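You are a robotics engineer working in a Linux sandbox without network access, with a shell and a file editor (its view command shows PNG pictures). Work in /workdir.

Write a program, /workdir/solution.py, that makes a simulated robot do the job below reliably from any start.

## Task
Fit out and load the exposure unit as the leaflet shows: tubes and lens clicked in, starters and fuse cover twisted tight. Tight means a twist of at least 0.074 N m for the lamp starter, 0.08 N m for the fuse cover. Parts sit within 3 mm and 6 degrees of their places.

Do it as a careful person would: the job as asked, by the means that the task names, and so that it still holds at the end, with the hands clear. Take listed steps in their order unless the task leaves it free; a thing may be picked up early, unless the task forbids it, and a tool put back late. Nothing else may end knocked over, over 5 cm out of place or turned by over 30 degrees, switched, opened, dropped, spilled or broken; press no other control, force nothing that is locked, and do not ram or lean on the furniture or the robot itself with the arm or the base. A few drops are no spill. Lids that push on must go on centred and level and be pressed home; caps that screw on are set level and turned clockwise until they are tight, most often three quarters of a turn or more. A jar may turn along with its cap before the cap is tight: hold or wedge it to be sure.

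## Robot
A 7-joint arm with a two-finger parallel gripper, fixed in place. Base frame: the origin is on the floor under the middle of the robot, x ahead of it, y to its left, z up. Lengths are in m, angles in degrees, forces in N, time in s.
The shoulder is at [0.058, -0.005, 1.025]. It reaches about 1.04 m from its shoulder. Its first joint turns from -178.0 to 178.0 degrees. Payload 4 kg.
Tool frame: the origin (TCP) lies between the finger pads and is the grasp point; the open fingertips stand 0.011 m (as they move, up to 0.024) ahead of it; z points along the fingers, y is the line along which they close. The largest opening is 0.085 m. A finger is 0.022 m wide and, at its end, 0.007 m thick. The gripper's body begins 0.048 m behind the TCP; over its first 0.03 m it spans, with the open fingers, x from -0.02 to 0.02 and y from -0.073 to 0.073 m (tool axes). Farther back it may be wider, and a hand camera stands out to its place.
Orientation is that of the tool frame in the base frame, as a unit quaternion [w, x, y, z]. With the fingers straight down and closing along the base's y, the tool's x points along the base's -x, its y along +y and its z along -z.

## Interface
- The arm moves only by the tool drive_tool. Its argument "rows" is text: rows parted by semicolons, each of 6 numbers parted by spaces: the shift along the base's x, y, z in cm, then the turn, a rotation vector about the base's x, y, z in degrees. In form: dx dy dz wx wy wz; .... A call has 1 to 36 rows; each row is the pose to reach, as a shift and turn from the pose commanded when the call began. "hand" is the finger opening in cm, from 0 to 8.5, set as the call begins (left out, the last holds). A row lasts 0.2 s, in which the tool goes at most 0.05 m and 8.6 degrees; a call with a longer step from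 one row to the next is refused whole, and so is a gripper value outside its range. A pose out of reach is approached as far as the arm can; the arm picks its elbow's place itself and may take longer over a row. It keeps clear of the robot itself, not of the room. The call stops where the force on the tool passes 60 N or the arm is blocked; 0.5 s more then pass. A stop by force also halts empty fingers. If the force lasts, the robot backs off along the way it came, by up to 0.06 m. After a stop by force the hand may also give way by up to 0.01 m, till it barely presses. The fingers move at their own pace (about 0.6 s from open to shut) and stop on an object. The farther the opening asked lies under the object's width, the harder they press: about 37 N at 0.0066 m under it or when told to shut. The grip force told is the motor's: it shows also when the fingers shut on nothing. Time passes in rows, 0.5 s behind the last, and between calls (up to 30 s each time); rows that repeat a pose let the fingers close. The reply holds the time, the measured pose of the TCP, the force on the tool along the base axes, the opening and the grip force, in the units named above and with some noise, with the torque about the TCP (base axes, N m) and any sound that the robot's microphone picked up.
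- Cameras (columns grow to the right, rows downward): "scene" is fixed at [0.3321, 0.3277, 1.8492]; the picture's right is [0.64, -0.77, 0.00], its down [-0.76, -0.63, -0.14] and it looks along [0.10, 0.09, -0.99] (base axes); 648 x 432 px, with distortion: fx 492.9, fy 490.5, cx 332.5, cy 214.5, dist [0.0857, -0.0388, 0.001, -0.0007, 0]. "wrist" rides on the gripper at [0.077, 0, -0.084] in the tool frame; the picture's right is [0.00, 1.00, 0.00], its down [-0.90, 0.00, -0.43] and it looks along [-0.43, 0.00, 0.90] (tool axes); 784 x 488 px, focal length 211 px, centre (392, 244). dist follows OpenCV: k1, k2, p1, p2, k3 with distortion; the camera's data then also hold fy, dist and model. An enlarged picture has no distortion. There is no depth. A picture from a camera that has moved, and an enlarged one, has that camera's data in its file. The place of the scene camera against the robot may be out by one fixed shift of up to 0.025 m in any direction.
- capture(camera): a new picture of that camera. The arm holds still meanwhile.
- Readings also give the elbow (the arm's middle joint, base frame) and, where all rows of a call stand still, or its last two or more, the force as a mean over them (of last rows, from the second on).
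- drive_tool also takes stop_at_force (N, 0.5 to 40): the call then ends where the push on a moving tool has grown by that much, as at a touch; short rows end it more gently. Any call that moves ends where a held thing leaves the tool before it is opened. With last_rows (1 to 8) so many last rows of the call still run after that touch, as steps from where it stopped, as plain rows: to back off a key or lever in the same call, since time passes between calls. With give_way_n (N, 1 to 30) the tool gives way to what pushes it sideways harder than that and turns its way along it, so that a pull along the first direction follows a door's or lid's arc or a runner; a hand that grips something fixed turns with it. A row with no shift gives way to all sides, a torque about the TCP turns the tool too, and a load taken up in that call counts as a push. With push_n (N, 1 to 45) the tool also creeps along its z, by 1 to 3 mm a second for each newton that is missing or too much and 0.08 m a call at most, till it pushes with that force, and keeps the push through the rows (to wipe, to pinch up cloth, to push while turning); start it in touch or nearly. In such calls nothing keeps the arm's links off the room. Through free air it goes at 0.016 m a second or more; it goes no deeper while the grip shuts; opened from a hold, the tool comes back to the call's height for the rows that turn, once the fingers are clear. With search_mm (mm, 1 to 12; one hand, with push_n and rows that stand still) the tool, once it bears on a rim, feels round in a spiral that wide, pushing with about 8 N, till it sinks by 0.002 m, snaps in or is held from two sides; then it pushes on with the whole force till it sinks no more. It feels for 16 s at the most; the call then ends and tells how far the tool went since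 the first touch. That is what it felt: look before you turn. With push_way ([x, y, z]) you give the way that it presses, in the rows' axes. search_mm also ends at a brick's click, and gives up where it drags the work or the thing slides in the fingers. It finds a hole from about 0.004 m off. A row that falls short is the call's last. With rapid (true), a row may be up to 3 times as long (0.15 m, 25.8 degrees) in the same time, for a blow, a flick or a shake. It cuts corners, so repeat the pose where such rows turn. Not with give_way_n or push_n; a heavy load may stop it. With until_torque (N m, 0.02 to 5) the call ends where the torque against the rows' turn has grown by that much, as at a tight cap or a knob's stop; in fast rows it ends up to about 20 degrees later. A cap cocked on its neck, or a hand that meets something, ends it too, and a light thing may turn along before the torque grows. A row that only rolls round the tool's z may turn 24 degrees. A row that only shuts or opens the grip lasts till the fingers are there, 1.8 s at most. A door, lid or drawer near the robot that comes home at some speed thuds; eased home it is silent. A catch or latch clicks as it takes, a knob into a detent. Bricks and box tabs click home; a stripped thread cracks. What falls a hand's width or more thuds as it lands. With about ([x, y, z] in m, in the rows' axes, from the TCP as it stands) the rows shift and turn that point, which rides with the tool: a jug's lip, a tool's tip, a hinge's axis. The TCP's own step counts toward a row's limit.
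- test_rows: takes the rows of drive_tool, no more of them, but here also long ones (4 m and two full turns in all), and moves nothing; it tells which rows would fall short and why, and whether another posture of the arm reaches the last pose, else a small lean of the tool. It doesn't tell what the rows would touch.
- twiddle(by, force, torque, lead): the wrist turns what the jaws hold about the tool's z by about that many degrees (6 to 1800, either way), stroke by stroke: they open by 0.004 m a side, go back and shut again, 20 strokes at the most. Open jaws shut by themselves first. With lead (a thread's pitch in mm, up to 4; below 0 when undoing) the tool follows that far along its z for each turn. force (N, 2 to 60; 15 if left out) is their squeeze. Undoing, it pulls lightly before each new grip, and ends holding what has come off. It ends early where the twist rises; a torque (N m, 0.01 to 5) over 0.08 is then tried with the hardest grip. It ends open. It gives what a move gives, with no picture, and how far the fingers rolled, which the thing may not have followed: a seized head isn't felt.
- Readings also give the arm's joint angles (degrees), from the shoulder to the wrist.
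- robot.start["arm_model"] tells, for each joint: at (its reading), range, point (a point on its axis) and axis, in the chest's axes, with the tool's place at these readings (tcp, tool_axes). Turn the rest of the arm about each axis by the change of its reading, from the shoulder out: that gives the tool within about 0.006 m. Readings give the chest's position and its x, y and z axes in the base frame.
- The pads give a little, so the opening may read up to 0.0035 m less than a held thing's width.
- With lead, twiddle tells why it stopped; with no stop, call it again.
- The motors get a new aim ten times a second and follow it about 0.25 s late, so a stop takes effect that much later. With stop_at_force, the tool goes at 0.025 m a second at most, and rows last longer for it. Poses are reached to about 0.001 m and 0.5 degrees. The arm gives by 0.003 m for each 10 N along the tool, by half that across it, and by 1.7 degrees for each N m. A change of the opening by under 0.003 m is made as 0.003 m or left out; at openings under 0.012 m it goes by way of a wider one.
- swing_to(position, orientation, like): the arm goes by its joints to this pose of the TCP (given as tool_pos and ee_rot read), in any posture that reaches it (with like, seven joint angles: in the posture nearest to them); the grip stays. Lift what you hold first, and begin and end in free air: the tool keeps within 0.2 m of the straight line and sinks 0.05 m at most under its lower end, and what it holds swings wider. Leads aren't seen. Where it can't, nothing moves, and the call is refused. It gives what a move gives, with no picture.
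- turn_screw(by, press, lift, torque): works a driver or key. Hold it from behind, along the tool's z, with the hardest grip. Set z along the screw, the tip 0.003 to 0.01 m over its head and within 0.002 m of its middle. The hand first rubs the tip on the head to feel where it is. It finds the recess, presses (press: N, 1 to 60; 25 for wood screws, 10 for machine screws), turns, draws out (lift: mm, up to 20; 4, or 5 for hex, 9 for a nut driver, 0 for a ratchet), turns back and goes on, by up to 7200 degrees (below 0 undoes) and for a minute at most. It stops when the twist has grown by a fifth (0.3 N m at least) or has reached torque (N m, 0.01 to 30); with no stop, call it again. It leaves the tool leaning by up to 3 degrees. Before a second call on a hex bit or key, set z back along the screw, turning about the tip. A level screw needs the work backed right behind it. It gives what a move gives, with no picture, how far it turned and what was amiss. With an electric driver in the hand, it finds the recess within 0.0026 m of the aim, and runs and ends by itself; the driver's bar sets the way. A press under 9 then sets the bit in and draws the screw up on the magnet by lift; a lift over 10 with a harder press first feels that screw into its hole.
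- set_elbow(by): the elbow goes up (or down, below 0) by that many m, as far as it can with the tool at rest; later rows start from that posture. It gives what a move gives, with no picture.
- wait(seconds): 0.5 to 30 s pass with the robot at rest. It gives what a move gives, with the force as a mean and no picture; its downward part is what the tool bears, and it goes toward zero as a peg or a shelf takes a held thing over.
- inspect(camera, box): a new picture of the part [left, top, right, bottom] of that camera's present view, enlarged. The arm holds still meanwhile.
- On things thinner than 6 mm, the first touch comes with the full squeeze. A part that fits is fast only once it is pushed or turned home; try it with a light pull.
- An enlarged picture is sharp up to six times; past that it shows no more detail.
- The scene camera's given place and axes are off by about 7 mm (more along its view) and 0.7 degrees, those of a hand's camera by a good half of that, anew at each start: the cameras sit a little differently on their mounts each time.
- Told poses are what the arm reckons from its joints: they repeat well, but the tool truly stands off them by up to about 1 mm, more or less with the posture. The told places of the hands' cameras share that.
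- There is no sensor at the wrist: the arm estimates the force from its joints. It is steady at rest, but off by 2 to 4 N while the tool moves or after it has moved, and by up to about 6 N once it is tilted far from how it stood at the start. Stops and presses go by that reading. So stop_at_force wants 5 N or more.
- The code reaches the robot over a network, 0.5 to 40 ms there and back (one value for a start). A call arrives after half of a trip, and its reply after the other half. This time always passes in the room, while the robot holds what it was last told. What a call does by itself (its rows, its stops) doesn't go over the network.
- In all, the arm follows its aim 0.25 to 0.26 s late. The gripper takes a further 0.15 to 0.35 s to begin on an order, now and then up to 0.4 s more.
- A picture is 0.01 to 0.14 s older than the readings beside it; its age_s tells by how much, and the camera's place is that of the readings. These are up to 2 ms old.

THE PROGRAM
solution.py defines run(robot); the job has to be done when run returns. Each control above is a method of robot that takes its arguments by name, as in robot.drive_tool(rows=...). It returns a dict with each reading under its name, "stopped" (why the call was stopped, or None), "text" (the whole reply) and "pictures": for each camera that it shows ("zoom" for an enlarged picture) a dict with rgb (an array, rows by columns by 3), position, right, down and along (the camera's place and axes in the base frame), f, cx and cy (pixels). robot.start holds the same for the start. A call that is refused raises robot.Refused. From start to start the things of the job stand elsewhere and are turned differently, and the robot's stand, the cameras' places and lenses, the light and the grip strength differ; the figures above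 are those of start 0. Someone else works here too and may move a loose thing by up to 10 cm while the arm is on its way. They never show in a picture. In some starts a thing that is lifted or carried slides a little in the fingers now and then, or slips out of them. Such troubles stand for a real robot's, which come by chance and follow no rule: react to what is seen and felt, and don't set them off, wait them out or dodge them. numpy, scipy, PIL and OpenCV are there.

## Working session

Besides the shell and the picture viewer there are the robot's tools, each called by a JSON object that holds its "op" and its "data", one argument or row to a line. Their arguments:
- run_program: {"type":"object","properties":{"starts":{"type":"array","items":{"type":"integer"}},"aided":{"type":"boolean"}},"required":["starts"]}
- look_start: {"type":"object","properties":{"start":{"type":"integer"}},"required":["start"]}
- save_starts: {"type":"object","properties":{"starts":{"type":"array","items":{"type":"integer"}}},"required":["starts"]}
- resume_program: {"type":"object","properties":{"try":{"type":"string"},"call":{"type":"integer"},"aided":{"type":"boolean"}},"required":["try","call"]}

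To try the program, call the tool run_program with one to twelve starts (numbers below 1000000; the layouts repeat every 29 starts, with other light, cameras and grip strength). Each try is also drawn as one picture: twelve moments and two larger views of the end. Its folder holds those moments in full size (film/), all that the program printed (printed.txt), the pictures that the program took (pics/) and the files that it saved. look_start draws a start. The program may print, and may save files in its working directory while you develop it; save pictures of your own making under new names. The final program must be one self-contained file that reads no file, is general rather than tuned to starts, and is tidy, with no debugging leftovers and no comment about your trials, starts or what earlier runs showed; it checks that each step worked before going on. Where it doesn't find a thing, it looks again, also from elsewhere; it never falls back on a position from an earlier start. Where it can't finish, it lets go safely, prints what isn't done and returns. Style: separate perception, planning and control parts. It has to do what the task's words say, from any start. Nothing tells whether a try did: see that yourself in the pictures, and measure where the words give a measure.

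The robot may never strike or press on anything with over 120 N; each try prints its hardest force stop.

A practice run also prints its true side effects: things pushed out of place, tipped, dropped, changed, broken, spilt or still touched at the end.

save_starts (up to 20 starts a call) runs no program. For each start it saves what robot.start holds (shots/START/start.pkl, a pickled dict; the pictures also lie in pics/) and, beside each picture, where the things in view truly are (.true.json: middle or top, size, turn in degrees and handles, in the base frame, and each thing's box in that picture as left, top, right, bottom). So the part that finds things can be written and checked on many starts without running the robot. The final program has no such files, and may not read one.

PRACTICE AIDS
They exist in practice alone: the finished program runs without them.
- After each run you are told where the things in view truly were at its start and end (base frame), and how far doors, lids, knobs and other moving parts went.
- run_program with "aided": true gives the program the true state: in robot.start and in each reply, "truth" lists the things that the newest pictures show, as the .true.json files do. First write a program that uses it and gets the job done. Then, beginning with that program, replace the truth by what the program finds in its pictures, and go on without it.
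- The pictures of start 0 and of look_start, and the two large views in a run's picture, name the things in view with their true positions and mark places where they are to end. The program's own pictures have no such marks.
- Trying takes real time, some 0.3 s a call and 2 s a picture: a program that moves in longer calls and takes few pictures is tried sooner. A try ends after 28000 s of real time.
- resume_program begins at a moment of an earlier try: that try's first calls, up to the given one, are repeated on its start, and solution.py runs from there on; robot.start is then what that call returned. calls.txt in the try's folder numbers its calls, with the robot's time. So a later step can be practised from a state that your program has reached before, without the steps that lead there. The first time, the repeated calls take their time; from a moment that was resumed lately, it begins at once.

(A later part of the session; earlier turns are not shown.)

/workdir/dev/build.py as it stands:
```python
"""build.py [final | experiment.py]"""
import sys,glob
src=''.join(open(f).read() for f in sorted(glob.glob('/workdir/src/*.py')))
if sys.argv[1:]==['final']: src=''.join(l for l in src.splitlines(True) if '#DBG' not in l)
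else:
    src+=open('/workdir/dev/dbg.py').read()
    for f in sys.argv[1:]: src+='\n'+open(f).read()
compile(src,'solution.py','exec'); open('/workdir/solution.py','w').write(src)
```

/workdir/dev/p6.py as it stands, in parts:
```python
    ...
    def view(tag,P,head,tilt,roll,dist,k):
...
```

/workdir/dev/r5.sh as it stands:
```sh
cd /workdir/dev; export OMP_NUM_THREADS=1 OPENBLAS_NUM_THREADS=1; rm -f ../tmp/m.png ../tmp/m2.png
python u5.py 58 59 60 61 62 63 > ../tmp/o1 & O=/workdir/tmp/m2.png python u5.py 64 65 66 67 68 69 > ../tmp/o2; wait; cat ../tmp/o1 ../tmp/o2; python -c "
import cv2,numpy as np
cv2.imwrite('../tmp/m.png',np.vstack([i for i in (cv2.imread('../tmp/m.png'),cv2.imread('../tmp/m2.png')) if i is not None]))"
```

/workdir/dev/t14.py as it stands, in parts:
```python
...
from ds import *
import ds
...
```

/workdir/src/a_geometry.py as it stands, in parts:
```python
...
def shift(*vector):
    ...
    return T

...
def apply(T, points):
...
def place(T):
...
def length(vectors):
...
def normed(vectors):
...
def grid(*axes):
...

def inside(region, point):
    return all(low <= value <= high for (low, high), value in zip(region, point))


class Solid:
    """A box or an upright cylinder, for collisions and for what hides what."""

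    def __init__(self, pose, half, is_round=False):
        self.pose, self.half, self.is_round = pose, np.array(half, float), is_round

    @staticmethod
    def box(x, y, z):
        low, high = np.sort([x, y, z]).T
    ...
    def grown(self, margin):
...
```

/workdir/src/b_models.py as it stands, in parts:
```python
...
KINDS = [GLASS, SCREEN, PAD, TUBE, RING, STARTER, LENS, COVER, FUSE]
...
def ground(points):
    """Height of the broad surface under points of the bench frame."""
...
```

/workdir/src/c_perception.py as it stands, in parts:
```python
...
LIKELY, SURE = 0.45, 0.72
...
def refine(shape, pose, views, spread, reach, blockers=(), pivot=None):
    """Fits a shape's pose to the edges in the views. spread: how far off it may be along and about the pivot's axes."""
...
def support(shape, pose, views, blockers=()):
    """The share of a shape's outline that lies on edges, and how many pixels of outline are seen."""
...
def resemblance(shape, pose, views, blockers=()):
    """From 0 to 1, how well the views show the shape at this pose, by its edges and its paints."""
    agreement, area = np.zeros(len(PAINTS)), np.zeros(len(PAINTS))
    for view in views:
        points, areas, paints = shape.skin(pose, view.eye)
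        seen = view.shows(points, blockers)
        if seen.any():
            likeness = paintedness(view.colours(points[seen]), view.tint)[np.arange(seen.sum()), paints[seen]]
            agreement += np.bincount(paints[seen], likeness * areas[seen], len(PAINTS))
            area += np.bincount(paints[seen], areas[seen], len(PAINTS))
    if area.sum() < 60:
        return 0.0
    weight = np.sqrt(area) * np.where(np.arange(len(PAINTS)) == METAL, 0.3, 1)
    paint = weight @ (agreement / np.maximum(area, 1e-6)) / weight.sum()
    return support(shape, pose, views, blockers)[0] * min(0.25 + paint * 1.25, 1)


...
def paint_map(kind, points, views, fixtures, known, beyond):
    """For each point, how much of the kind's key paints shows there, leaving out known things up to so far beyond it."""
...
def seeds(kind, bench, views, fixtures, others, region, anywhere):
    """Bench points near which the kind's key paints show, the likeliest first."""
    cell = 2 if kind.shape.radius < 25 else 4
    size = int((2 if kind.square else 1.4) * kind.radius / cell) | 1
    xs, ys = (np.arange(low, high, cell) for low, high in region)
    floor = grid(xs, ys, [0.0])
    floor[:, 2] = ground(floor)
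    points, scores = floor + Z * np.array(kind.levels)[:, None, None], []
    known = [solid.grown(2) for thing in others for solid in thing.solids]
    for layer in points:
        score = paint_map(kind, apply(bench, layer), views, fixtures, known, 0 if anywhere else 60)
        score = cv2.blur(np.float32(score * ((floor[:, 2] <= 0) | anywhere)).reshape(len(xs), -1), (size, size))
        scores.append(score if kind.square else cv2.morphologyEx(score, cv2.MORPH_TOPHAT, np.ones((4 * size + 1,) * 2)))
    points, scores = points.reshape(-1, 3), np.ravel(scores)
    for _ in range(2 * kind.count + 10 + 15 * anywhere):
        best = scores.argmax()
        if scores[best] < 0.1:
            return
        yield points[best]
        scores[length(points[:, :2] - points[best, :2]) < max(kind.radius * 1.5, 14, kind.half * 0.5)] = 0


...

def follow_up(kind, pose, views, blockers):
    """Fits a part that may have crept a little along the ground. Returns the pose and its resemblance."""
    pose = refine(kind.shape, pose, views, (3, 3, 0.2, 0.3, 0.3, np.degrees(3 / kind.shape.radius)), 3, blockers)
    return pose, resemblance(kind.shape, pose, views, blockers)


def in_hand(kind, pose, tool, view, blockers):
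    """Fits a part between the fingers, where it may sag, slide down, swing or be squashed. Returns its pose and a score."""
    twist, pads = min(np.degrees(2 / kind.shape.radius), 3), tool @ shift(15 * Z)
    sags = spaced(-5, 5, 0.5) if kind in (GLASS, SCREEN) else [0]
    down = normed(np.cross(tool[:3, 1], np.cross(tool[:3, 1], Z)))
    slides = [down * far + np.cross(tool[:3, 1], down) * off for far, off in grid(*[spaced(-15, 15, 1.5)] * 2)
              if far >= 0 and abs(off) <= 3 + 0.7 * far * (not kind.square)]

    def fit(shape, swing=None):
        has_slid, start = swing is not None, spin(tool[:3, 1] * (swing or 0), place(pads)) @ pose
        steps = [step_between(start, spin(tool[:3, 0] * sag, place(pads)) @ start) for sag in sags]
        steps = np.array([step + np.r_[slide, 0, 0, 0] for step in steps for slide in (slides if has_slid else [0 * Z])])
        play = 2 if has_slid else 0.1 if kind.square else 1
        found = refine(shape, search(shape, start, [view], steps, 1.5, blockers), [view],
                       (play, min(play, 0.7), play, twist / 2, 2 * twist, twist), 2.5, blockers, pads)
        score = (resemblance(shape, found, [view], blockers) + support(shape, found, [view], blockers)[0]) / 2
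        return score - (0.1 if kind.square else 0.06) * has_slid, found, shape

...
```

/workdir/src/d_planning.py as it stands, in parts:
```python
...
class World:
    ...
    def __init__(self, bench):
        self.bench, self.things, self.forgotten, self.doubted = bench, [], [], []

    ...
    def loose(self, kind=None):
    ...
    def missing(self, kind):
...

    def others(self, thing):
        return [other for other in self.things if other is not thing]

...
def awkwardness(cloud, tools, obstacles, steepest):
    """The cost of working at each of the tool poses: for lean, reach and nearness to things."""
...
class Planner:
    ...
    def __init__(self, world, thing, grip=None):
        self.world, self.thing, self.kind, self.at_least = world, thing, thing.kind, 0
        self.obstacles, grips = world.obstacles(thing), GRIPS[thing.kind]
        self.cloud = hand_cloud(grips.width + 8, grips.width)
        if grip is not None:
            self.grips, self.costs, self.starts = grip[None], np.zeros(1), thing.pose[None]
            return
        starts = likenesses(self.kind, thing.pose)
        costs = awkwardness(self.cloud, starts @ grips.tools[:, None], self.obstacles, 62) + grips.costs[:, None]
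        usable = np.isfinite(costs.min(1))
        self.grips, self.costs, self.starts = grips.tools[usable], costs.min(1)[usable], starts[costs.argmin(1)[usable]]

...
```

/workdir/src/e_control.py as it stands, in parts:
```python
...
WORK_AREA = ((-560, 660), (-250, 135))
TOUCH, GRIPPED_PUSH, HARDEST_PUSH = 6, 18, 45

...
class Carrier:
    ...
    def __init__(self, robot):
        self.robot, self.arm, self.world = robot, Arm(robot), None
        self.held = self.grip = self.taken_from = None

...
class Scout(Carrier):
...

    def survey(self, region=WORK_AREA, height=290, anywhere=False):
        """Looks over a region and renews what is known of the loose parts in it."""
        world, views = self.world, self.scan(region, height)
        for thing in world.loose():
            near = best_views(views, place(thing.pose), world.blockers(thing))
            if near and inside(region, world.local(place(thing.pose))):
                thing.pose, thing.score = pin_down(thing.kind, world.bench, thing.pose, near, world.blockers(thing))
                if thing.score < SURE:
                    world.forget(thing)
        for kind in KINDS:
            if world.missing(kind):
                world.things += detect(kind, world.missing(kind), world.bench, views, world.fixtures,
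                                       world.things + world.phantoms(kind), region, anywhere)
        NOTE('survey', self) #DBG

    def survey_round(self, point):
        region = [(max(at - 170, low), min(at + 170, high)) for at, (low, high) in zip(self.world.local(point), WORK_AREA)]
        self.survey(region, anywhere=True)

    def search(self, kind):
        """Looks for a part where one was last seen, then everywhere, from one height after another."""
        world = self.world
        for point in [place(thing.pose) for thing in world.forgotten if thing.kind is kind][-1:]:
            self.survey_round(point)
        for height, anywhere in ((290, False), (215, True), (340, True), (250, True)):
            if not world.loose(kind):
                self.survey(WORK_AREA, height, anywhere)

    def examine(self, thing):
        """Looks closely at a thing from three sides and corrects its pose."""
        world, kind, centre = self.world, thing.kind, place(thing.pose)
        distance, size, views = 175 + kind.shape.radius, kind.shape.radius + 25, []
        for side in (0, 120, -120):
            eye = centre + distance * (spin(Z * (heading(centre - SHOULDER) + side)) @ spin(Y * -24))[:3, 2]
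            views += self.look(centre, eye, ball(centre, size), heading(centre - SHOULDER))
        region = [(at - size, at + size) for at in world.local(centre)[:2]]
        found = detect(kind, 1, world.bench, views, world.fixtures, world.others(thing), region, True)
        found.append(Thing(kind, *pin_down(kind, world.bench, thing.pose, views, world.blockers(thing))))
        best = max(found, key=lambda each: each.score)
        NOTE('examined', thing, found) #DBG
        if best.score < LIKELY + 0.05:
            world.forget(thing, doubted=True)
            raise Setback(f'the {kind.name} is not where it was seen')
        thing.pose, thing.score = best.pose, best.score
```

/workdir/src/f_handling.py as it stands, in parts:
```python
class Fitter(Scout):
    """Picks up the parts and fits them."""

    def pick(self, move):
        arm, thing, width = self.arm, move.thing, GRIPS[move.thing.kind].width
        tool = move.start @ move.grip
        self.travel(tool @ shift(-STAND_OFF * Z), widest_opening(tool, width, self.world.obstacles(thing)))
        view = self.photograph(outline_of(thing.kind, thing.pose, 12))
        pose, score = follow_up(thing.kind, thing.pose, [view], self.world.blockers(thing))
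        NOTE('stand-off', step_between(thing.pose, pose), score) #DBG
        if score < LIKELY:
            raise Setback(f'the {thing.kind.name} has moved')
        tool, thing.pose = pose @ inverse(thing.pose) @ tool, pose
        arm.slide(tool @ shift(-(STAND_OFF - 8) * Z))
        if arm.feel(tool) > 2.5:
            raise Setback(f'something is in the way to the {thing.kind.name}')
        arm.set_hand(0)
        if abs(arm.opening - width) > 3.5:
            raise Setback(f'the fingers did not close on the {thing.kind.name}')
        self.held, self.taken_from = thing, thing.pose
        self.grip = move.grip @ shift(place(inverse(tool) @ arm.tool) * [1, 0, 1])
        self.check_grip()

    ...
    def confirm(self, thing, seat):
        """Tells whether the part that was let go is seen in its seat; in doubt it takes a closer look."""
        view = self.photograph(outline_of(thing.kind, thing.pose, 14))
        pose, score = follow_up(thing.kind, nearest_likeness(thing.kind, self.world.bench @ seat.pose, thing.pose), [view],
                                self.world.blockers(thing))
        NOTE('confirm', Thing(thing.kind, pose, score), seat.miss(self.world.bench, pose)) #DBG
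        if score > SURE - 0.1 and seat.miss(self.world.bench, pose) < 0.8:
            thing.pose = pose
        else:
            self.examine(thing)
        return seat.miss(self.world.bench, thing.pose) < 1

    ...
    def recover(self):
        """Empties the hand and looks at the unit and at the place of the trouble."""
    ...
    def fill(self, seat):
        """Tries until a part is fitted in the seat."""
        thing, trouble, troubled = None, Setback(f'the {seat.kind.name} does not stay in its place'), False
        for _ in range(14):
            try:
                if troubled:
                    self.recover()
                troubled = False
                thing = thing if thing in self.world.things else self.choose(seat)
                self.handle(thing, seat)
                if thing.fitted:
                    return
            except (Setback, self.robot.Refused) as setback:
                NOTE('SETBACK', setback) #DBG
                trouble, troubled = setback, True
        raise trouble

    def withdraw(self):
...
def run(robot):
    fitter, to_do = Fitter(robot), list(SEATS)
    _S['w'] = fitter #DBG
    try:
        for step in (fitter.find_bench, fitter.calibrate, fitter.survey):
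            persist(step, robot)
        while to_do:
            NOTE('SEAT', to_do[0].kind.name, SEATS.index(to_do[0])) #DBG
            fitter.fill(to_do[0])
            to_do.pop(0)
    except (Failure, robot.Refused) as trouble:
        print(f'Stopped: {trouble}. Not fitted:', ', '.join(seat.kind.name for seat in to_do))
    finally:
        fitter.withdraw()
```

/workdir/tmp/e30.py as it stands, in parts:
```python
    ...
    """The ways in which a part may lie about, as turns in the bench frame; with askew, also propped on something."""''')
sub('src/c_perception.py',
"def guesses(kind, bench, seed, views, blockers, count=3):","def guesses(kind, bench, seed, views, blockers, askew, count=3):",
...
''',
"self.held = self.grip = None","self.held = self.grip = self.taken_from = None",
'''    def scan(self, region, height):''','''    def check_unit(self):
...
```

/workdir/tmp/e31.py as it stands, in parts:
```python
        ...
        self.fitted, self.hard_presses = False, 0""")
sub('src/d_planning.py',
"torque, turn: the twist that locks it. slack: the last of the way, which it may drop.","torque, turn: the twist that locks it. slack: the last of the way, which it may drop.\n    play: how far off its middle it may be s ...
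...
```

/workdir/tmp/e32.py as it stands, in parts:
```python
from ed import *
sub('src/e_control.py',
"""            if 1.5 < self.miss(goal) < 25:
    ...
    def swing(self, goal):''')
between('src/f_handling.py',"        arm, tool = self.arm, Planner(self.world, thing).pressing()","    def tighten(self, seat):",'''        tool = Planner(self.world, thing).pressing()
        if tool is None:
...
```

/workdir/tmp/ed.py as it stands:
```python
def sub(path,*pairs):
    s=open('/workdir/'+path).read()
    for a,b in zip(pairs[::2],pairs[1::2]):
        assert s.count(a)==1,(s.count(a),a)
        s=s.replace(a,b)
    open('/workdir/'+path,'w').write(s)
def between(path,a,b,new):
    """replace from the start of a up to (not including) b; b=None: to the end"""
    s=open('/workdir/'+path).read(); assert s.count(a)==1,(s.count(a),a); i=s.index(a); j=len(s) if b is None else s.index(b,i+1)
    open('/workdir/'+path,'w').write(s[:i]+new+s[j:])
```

```bash
cd /workdir/tmp; cat > e33.py <<'E'
from ed import *
between('src/c_perception.py',"    size = int((2 if kind.square else 1.4) * kind.radius / cell) | 1","    for _ in range(2 * kind.count + 10",'''    size = int((2 if kind.square else 1.4) * kind.radius / cell) | 1
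    margin = kind.radius * (1 if kind.square else 4)
    xs, ys = (np.arange(low - margin, high + margin, cell) for low, high in region)
    floor = grid(xs, ys, [0.0])
    floor[:, 2] = ground(floor)
    points, scores = floor + Z * np.array(kind.levels)[:, None, None], []
    known = [solid.grown(2) for thing in others for solid in thing.solids]
    for layer in points:
        score = paint_map(kind, apply(bench, layer), views, fixtures, known, 0 if anywhere else 60)
        score = cv2.blur(np.float32(score * ((floor[:, 2] <= 0) | anywhere)).reshape(len(xs), -1), (size, size))
        score = (cv2.blur(score, (size // 5 | 1,) * 2) if kind.square
                 else cv2.morphologyEx(score, cv2.MORPH_TOPHAT, np.ones((4 * size + 1,) * 2)))
        scores.append(score.ravel() * inside(region, floor))
    points, scores = points.reshape(-1, 3), np.ravel(scores)
''')
between('src/a_geometry.py',"def inside(region, point):","class Solid:",'''def inside(region, points):
    """Whether points lie within a range of x and one of y."""
    low, high = np.transpose(region)
    return ((points[..., :2] >= low) & (points[..., :2] <= high)).all(-1)


''')
between('src/c_perception.py',"def follow_up(kind, pose, views, blockers):","def in_hand(",'''def agreement(shape, pose, view, blockers):
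    """How well one view bears out a part that is expected there; its paints count for less than in a search."""
    return (resemblance(shape, pose, [view], blockers) + support(shape, pose, [view], blockers)[0]) / 2


def follow_up(kind, pose, view, blockers):
    """Fits a part that may have crept a little along the ground. Returns the pose and a score."""
    found = refine(kind.shape, pose, [view], (3, 3, 0.2, 0.3, 0.3, np.degrees(3 / kind.shape.radius)), 3, blockers)
    sight = normed(place(pose) - view.eye)
    vague = (place(found) - place(pose)) @ sight * (abs(sight[2]) < 0.4)
    return shift(-vague * sight) @ found, agreement(kind.shape, found, view, blockers)


''')
sub('src/c_perception.py',
"""        score = (resemblance(shape, found, [view], blockers) + support(shape, found, [view], blockers)[0]) / 2
        return score - (0.1 if kind.square else 0.06) * has_slid, found, shape""",
"""        return agreement(shape, found, view, blockers) - (0.1 if kind.square else 0.06) * has_slid, found, shape""",
"""    agreement, area = np.zeros""","""    painted, area = np.zeros""","            agreement += np.bincount","            painted += np.bincount","weight @ (agreement / np","weight @ (painted / np")
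sub('src/f_handling.py',
"follow_up(thing.kind, thing.pose, [view], self","follow_up(thing.kind, thing.pose, view, self",
"thing.pose), [view],\n","thing.pose), view,\n",
"if score > SURE - 0.1 and seat","if score > SURE - 0.05 and seat",
"(fitter.find_bench, fitter.calibrate, fitter.survey)","(fitter.find_bench, fitter.calibrate, fitter.take_stock)")
between('src/e_control.py',"    def search(self, kind):","    def examine(self, thing):",'''    def take_stock(self):
        """Looks over the whole bench, and again from other heights while parts are missing."""
        for height, anywhere in SURVEYS[:3]:
            if any(map(self.world.missing, KINDS)):
                self.survey(WORK_AREA, height, anywhere)

    def search(self, kind):
        """Looks for a part where one was last seen, then everywhere, from one height after another."""
        world = self.world
        for point in [place(thing.pose) for thing in world.forgotten if thing.kind is kind][-1:]:
            self.survey_round(point)
        for height, anywhere in SURVEYS:
            if not world.loose(kind):
                self.survey(WORK_AREA, height, anywhere)

''')
sub('src/e_control.py',"TOUCH, GRIPPED_PUSH,","SURVEYS = [(290, False), (215, False), (250, True), (340, True)]\nTOUCH, GRIPPED_PUSH,",
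"def survey(self, region=WORK_AREA, height=290, anywhere=False):","def survey(self, region, height, anywhere):",
"self.survey(region, anywhere=True)","self.survey(region, 290, True)")
E
python e33.py; cd ../dev; export OMP_NUM_THREADS=1; python t14.py 020_start2 20 43 fuse | cut -c1-150| tail -3; python t14.py 020_start1 20 43 screen; bash r5.sh 2>&1 | cut -c1-220
```

```text
[-254. -122.   37.] [(0.79, array([-253., -120.,   19.]), -1)]
found [-253.39 -120.22   19.  ] 0.7849326917612038
true [-253.01 -120.29   19.84]
[364.  78.   2.] [(0.49, array([365.,  77.,  13.]), 5), (0.48, array([368.,  74.,  13.]), 10), (0.42, array([363.,  74.,  13.]), 0)]
[364.  78.   2.] [(0.8, array([366.,  74.,  13.]), 7), (0.8, array([366.,  74.,  13.]), 7)]
found [366.37  73.97  13.02] 0.7985350081053486
true [366.85  73.66  14.17]
58 11s top 0.84 | scree 0.83 | pad 0.79 | tube 0.92 0.91 0.88 0.77 | weigh 0.98 0.90 | start 0.92 0.91 0.86 0.84 | lens 0.70 | cover 0.79 | fuse 0.79
59 8s top 0.87 | scree 0.94 | pad 0.92 | tube 0.93 0.93 0.92 0.90 | weigh 0.95 0.94 | start 0.93 0.93 0.93 0.92 | lens 0.86 | cover 0.83 | fuse 0.82
60 9s top 0.86 | scree 0.93 | pad 0.84 | tube 0.90 0.89 0.88 0.86 | weigh 0.95 0.87 | start 0.96 0.93 0.88 0.86 | lens 0.82 | cover 0.76 | fuse 0.77
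61 7s top 0.89 | scree 0.97 | pad 0.91 | tube 0.94 0.93 0.92 0.92 | weigh 0.99 0.91 | start 0.95 0.94 0.93 0.90 | lens 0.88 | cover 0.89 | fuse 0.76
62 8s top 0.85 | scree 0.92 | pad 0.87 | tube 0.95 0.91 0.90 0.90 | weigh 0.99 0.98 | start 0.97 0.94 0.93 0.92 | lens 0.92 | cover 0.88 | fuse 0.80
63 8s top 0.87 | scree 0.92 | pad 0.86 | tube 0.92 0.88 0.87 0.86 | weigh 0.91 0.85 | start 0.94 0.91 0.89 0.83 | lens 0.84 | cover 0.88 | fuse 0.78
64 7s top 0.93 | scree 0.94 | pad 0.76 | tube 0.93 0.92 0.90 0.90 | weigh 0.99 0.94 | start 0.93 0.92 0.92 0.90 | lens 0.92 | cover 0.85 | fuse 0.82
65 11s top 0.77 | scree 0.85 | pad 0.71 | tube 0.90 0.90 0.81 0.79 | weigh 0.97 0.97 | start 0.92 0.90 0.84 0.83 | lens 0.77 | cover 0.84 | fuse 0.75
66 12s top 0.88 | scree 0.87 | pad 0.84 | tube 0.92 0.90 0.89 0.89 | weigh 0.92 0.90 | start 0.94 0.91 0.91 0.89 | lens 0.82 | cover 0.65 | fuse 0.75
67 7s top 0.88 | scree 0.88 | pad 0.93 | tube 0.95 0.93 0.90 0.90 | weigh 0.94 0.91 | start 0.95 0.95 0.94 0.93 | lens 0.85 | cover 0.83 | fuse 0.79
68 8s top 0.82 | scree 0.86 | pad 0.72 | tube 0.91 0.89 0.87 0.87 | weigh 0.96 0.92 | start 0.89 0.87 0.87 0.87 | lens 0.76 | cover 0.83 | fuse 0.77
69 13s top 0.89 | scree 0.92 | pad 0.79 | tube 0.91 0.90 0.88(4mm 0d) 0.87(4mm 0d) | weigh 0.99 0.98 | start 0.95 0.93 0.87 0.87 | lens 0.68 | cover 0.71 | fuse 0.81
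[ WARN:0@0.008] global loadsave.cpp:275 findDecoder imread_('../tmp/m.png'): can't open/read file: check file path/integrity
```

```bash
cd /workdir; f(){ echo "== $1"; N=1 W=165 dev/L $1 $2 $3 | grep -v 'seat \[\|^#[0-9]* <\|survey\|unit\|turned' ; }; f 020_start7 192 345
```

```text
== 020_start7
#199 * examined <starter [367. -171.1 10.8] ax [0.39 -0.92 -0.] s0.95 err [-0.2 -0.2 0.5] true tilt 90 yaw -158> <starter [367.3 -170.8 10.5] ax [0.38 -0.92 -0.] s0.
#199 * move lamp starter cost 5.9 tilt 58->30 goal [181. 75. 65.] seat grip [15.9 0. 21.5] q7 -25->103
#201 * stand-off [1.98 4.68 0.46 -0.34 0.14 -0.27] 0.60
#207 * in hand [0.06 0.05 0.04 -0. 0.3 0.12] 1.00 <starter [180.7 75.4 111.7] ax [0. 0. 1.] s1.00 err [-0.2 -0.2 -4.8] true tilt 1 yaw -19>
#209 * in hand [-2.49 0.1 -1.74 -0.12 -10.48 -0.19] 0.89 <starter [184. 73.9 87.7] ax [-0.16 0.09 0.98] s1.00 err [2.9 -1.7 -3.9] true tilt 1 yaw -19>
#209 * SETBACK the lamp starter has slid in the fingers
#233 * examined <starter [319.1 -134.8 14.1] ax [-0. 0. 1.] s0.95 err [3.3 -3.9 -3.3] true tilt 0 yaw -34> <starter [315.8 -131.2 17.] ax [0. -0. 1.] s0.86 err [0.1 
#233 * move lamp starter cost 0.2 tilt 0->0 goal [181. 75. 65.] seat grip [0. 0. 23.3] q7 -98->90
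#235 * stand-off [-1.29 -3.28 -0.01 -0.01 0. -0.] 0.00
#235 * SETBACK the lamp starter has moved
#255 * examined <starter [412.3 -151.1 17.] ax [0. -0. 1.] s0.92 err [0.4 -0.3 -0.2] true tilt 0 yaw -11> <starter [412. -151.2 17.] ax [0. -0. 1.] s0.95 err [0.1 -0
#255 * move lamp starter cost 0.2 tilt 0->0 goal [181. 75. 65.] seat grip [0. 0. 23.3] q7 -54->30
#257 * stand-off [-0.19 0.41 0.23 0.28 0.17 0.19] 0.99
#262 * in hand [0.02 0.09 0.02 -0.12 -0.18 0.01] 0.91 <starter [181.5 75.2 111.8] ax [-0. -0. 1.] s1.00 err [0.3 -0. 0.3] true tilt 0 yaw 102>
#264 * in hand [-0.07 -0.15 -0.05 -0.08 -0.29 0.1] 0.98 <starter [181.5 74.8 87.4] ax [-0.01 0. 1.] s1.00 err [-0.3 -0.2 -0.2] true tilt 0 yaw 102>
#267 * felt 1.95 [0.28 0.2 1.95 0.08 -0.38 0.16]
#276 * confirm <starter [180.5 75.2 65.2] ax [-0. -0. 1.] s0.96 err [0.1 0.3 -0.3] true tilt 0 yaw 11> 0.20
#276 * SEAT lamp starter 5
#282 * examined <starter [281.1 -75.4 10.5] ax [0.53 0.85 -0.] s0.92 err [0.7 0. -0.9] true tilt 90 yaw 148> <starter [281.3 -75.9 11.4] ax [0.54 0.84 0.01] s0.91 er
#282 * move lamp starter cost 1.6 tilt 0->0 goal [355. -170. 11.] stage grip [-19.3 0. -10.] q7 -3->-115
#284 * stand-off [0.05 0.02 -0.07 0.01 -0.06 -0.07] 0.94
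#289 * in hand [0.01 -0.07 0.01 -0.01 1.03 -0.55] 0.98 <starter [355.5 -171. 49.2] ax [0.41 -0.91 0.02] s1.00 err [0.7 -0.2 -0.1] true tilt 90 yaw 24>
#291 * in hand [0.11 0.12 0.08 -0.02 0.03 0.01] 0.98 <starter [355.4 -171.1 24.9] ax [0.4 -0.92 -0.] s1.00 err [0.6 -0.3 0.6] true tilt 91 yaw 18>
#302 * examined <starter [355.4 -170.9 11.1] ax [0.41 -0.91 0.] s0.91 err [-0.1 -0.8 0.8] true tilt 90 yaw 23> <starter [355.9 -171.1 10.5] ax [0.39 -0.92 -0.] s0.88
#302 * move lamp starter cost 5.9 tilt 58->31 goal [131. 75. 65.] seat grip [15.9 0. 21.5] q7 -24->-81
#304 * stand-off [2.19 5.2 0.83 -0.15 0.06 -0.46] 0.74
#309 * in hand [0.12 0. 0.09 0. -0.01 0.] 0.99 <starter [131. 75.2 111.8] ax [0.01 0. 1.] s1.00 err [0.1 0.4 -4.8] true tilt 0 yaw -146>
#311 * in hand [-2.23 -0.03 -1.57 0. -11.37 -0.21] 0.79 <starter [128.7 73. 87.6] ax [0.15 0.14 0.98] s1.00 err [-1.8 -2.4 -4.9] true tilt 0 yaw -146>
#311 * SETBACK the lamp starter has slid in the fingers
#335 * examined <starter [355. -170.6 13.8] ax [-0. 0. 1.] s0.89 err [3.7 -4.6 -3.5] true tilt 0 yaw -57> <starter [351.3 -166.5 17.] ax [0. -0. 1.] s0.97 err [-0.1 
#335 * move lamp starter cost 0.3 tilt 0->0 goal [131. 75. 65.] seat grip [0. 0. 23.3] q7 -10->101
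#337 * stand-off [-0.03 -0.12 0.3 -0.02 0.35 0.66] 1.00
#342 * in hand [0.04 -0.05 0.03 0.02 0.19 0.] 0.94 <starter [130.2 75. 112.5] ax [0.01 0. 1.] s1.00 err [-0.2 -0.4 0.9] true tilt 0 yaw 83>
#344 * in hand [-0.28 0.3 -0.21 0.12 -0.43 0.15] 0.96 <starter [130.7 75. 87.1] ax [-0. -0. 1.] s1.00 err [0.7 -0.5 0.5] true tilt 0 yaw 82>
```

```bash
cd /workdir; f(){ echo "== $1"; N=1 W=150 dev/L $1 $2 $3 | grep -v 'seat \[\|^#[0-9]* <\|survey\|unit\|turned' ; }; f 020_start4 505 560; W=150 dev/L 020_start4 519 524;  f 020_start8 672 725;  W=150 dev/L 020_start8 683 688; for a in "8 185" "8 289" "8 313" "14 304" "19 81"; do set -- $a; N=1 W=100 dev/L 020_start$1 $2 $2 | head -1; done
```

```text
== 020_start4
#506 * confirm <cover [136.4 -49.4 78.] ax [0. 0. 1.] s0.63 err [0.3 -0.1 -1.1] true tilt 0 yaw 89> 0.26
#506 * SEAT glass top 11
#516 * examined <top [-254.8 11. 16.2] ax 0.1/0.3 s0.86 err [0.1 0.5 -1.3] true tilt 0 yaw 0> <top [-254.4 10.9 16.2] ax 0.0/0.1 s0.93 err [0.5 0.4 -1
#516 * move glass top cost 1.4 tilt 0->0 goal [0. 0. 57.] seat grip [-0. -90. 24.] q7 64->89
#518 * stand-off [0.45 -0.54 0.11 0.17 -0.17 0.01] 0.89
#522 * SETBACK the part has slipped out of the fingers
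#546 * examined <top [-253.2 4.8 16.2] ax 0.1/0.1 s0.86 err [0.6 0.1 -1.3] true tilt 0 yaw 0> <top [-253.3 4.7 16.2] ax 0.0/0.1 s0.91 err [0.4 0.1 -1.
#546 * move glass top cost 1.4 tilt 0->0 goal [-0. 0. 56.] seat grip [-0. -90. 24.] q7 64->89
#548 * stand-off [-0.26 -0.01 0.05 0.08 -0.36 -0.07] 0.76
#553 * in hand [-0.05 -0.15 1.76 1.12 0.16 0.1] 0.74 <top [0.2 -0.6 99.9] ax 1.3/-0.0 s1.00 err [-0.6 -0.7 -1.4] true tilt 2 yaw 0>
#555 * in hand [-0.43 -0.09 0.7 0.44 -0.04 0.25] 0.79 <top [0.5 -0.7 76.8] ax 0.6/-0.3 s1.00 err [0.4 -0.1 -1.5] true tilt 1 yaw 0>
#558 * felt -0.42 [0.1 -0.41 -0.42 -0.04 -0.16 0.13]
#519 t905 [-253.4 -78.8 77.1] F [-0.1 -0.4 1.] T [-0.02, 0.03, 0.05] w37.6 g0 [63 53 -15 67 14 62 56]
#520 t908 [-253.6 -78.7 39.1] F [0.7 -0.4 2.3] T [0.02, 0.09, 0.12] w37.6 g0 [63 56 -15 68 15 58 55]
#521 t910 [-253.7 -78.7 39.6] F [0.4 -0.9 3.4] T [-0.04, 0.13, 0.27] w13.9 g33 [63 56 -15 68 15 58 55]
#522 t911 [-254.1 -79.1 123.6] F [1.2 -0.8 0.6] T [-0.02, 0.18, 0.07] w0.0 g26 [63 50 -16 64 14 68 56] stopped in row 6: the held thing left the tool;
* SETBACK the part has slipped out of the fingers
#523 t913 [-254.1 -79.1 123.7] F [1.2 -0.7 0.8] T [-0.05, 0.19, 0.06] w9.9 g0 [63 50 -16 64 14 68 56]
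#524 t914 [-254.2 -79.1 169.1] F [1. -1.5 1.6] T [0.06, 0.16, -0.13] w9.9 g0 [63 47 -17 60 13 74 57]
== 020_start8
#680 * examined <screen [374.7 104.2 13.] ax 0.0/-15.2 s0.86 err [1. -0.1 -0.8] true tilt 0 yaw 164> <screen [374.7 104.1 13.] ax 0.0/-15.3 s0.91 err 
#680 * move coated screen cost 2.0 tilt 0->0 goal [-0. 0. 64.] seat grip [0. 71. 26.9] q7 -73->-90
#682 * stand-off [0.48 0.86 0.09 0.08 -0.15 0.01] 0.91
#686 * SETBACK the part has slipped out of the fingers
#710 * examined <screen [375.1 101.6 13.] ax 0.0/-14.8 s0.90 err [0.8 -0.7 -0.9] true tilt 0 yaw 165> <screen [374.7 101.5 13.] ax 0.0/-14.7 s0.92 err
#710 * move coated screen cost 2.0 tilt 0->0 goal [0. 0. 64.] seat grip [0. 71. 26.9] q7 -72->-90
#712 * stand-off [0.3 0.79 -0.03 0.05 -0.13 -0.01] 0.91
#717 * in hand [0.22 -0.11 -0.15 0.12 0.29 0.02] 0.89 <screen [0.5 0.1 116.9] ax 0.3/-0.2 s1.00 err [0.2 -0.2 -1.1] true tilt 0 yaw -180>
#719 * in hand [0.23 -0.07 -0.05 0.04 0. 0.1] 0.86 <screen [0.6 -0.4 92.5] ax 0.1/-0.2 s1.00 err [-0.4 -0.1 -1.4] true tilt 0 yaw -180>
#722 * felt -0.06 [0.46 0.1 -0.06 0.12 -0.16 -0.21]
#725 * confirm <screen [0.3 0.7 64.2] ax 0.1/-0.2 s0.89 err [0. 0.3 -0.8] true tilt 0 yaw -180> 0.37
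#725 * SEAT pressure pad 13
#683 t1188 [356.2 36.2 76.2] F [-1.4 -0.3 0.9] T [-0.2, -0.29, 0.02] w42.5 g0 [18 59 15 50 -14 71 -66]
#684 t1192 [355.8 36.7 39.8] F [-0.9 0.3 2.1] T [-0.29, -0.19, 0.05] w42.5 g0 [18 62 14 52 -14 67 -66]
#685 t1193 [355.9 36.6 39.7] F [-1.1 0.5 2.5] T [-0.21, 0.03, 0.01] w18.0 g33 [18 62 14 52 -14 67 -66]
#686 t1195 [356.1 37. 111.4] F [-0.4 -0.4 -1.8] T [-0.08, -0.19, 0.17] w0.0 g26 [18 57 15 48 -13 76 -67] stopped in row 4: the held thing left the too
* SETBACK the part has slipped out of the fingers
#687 t1196 [356. 36.7 111.4] F [0. -0.3 -1.4] T [-0.09, 0.14, 0.13] w9.9 g0 [18 58 15 48 -13 76 -67]
#688 t1198 [356.5 36.6 157.2] F [-0.5 -0.7 -0.5] T [-0.09, -0.04, 0.03] w9.9 g0 [17 56 15 43 -13 82 -68]
#185 * stand-off [1.14 4.3 0.29 -0.26 0.07 -0.07] 0.42
#289 * stand-off [1.41 4.7 0.77 -0.33 0.09 -0.29] 0.44
#313 * stand-off [0.91 3.85 -0.01 -0.26 0.07 -0.01] 0.43
#304 * stand-off [2.06 -0.62 -0. 0. 0.01 -0.05] 0.01
#81 * stand-off [-1.06 -0.64 0. 0. 0. -0.43] 0.25
```

```bash
cd /workdir/tmp; cat > e34.py <<'E'
from ed import *
sub('src/d_planning.py',
"self.bench, self.things, self.forgotten, self.doubted = bench, [], [], []","self.bench, self.things, self.forgotten, self.doubted, self.failed_picks = bench, [], [], [], []",
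'''    def others(self, thing):''','''    def reluctance(self, tools):
        """For each tool pose, how often a pick from about there has ended in a setback."""
        return sum((length(tools[..., :3, 3] - place(failed)) < 8) & ((tools * failed)[..., :3, :3].sum((-1, -2)) > 2.85)
                   for failed in self.failed_picks)

    def others(self, thing):''',
"""        costs = awkwardness(self.cloud, starts @ grips.tools[:, None], self.obstacles, 62) + grips.costs[:, None]
""","""        tools = starts @ grips.tools[:, None]
        costs = awkwardness(self.cloud, tools, self.obstacles, 62) + grips.costs[:, None] + 1.5 * world.reluctance(tools)
""")
sub('src/f_handling.py',
"""        tool = move.start @ move.grip
        self.travel""","""        tool = self.last_pick = move.start @ move.grip
        self.travel""",
"""                troubled = False
""","""                troubled, self.last_pick = False, None
""",
"""                trouble, troubled = setback, True
""","""                trouble, troubled = setback, True
                self.world.failed_picks += [self.last_pick] * (self.last_pick is not None)
""",
'''    """Picks up the parts and fits them."""

''','''    """Picks up the parts and fits them."""

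    def __init__(self, robot):
        super().__init__(robot)
        self.last_pick = self.taken_from = None

''')
sub('src/e_control.py',"self.held = self.grip = self.taken_from = None","self.held = self.grip = None")
sub('src/f_handling.py',"""                if troubled:
                    self.recover()
                troubled, self.last_pick = False, None
""","""                self.last_pick = None
                if troubled:
                    self.recover()
                troubled = False
""")
E
python e34.py; cd ..; python dev/build.py
```

```text
(no output)
```

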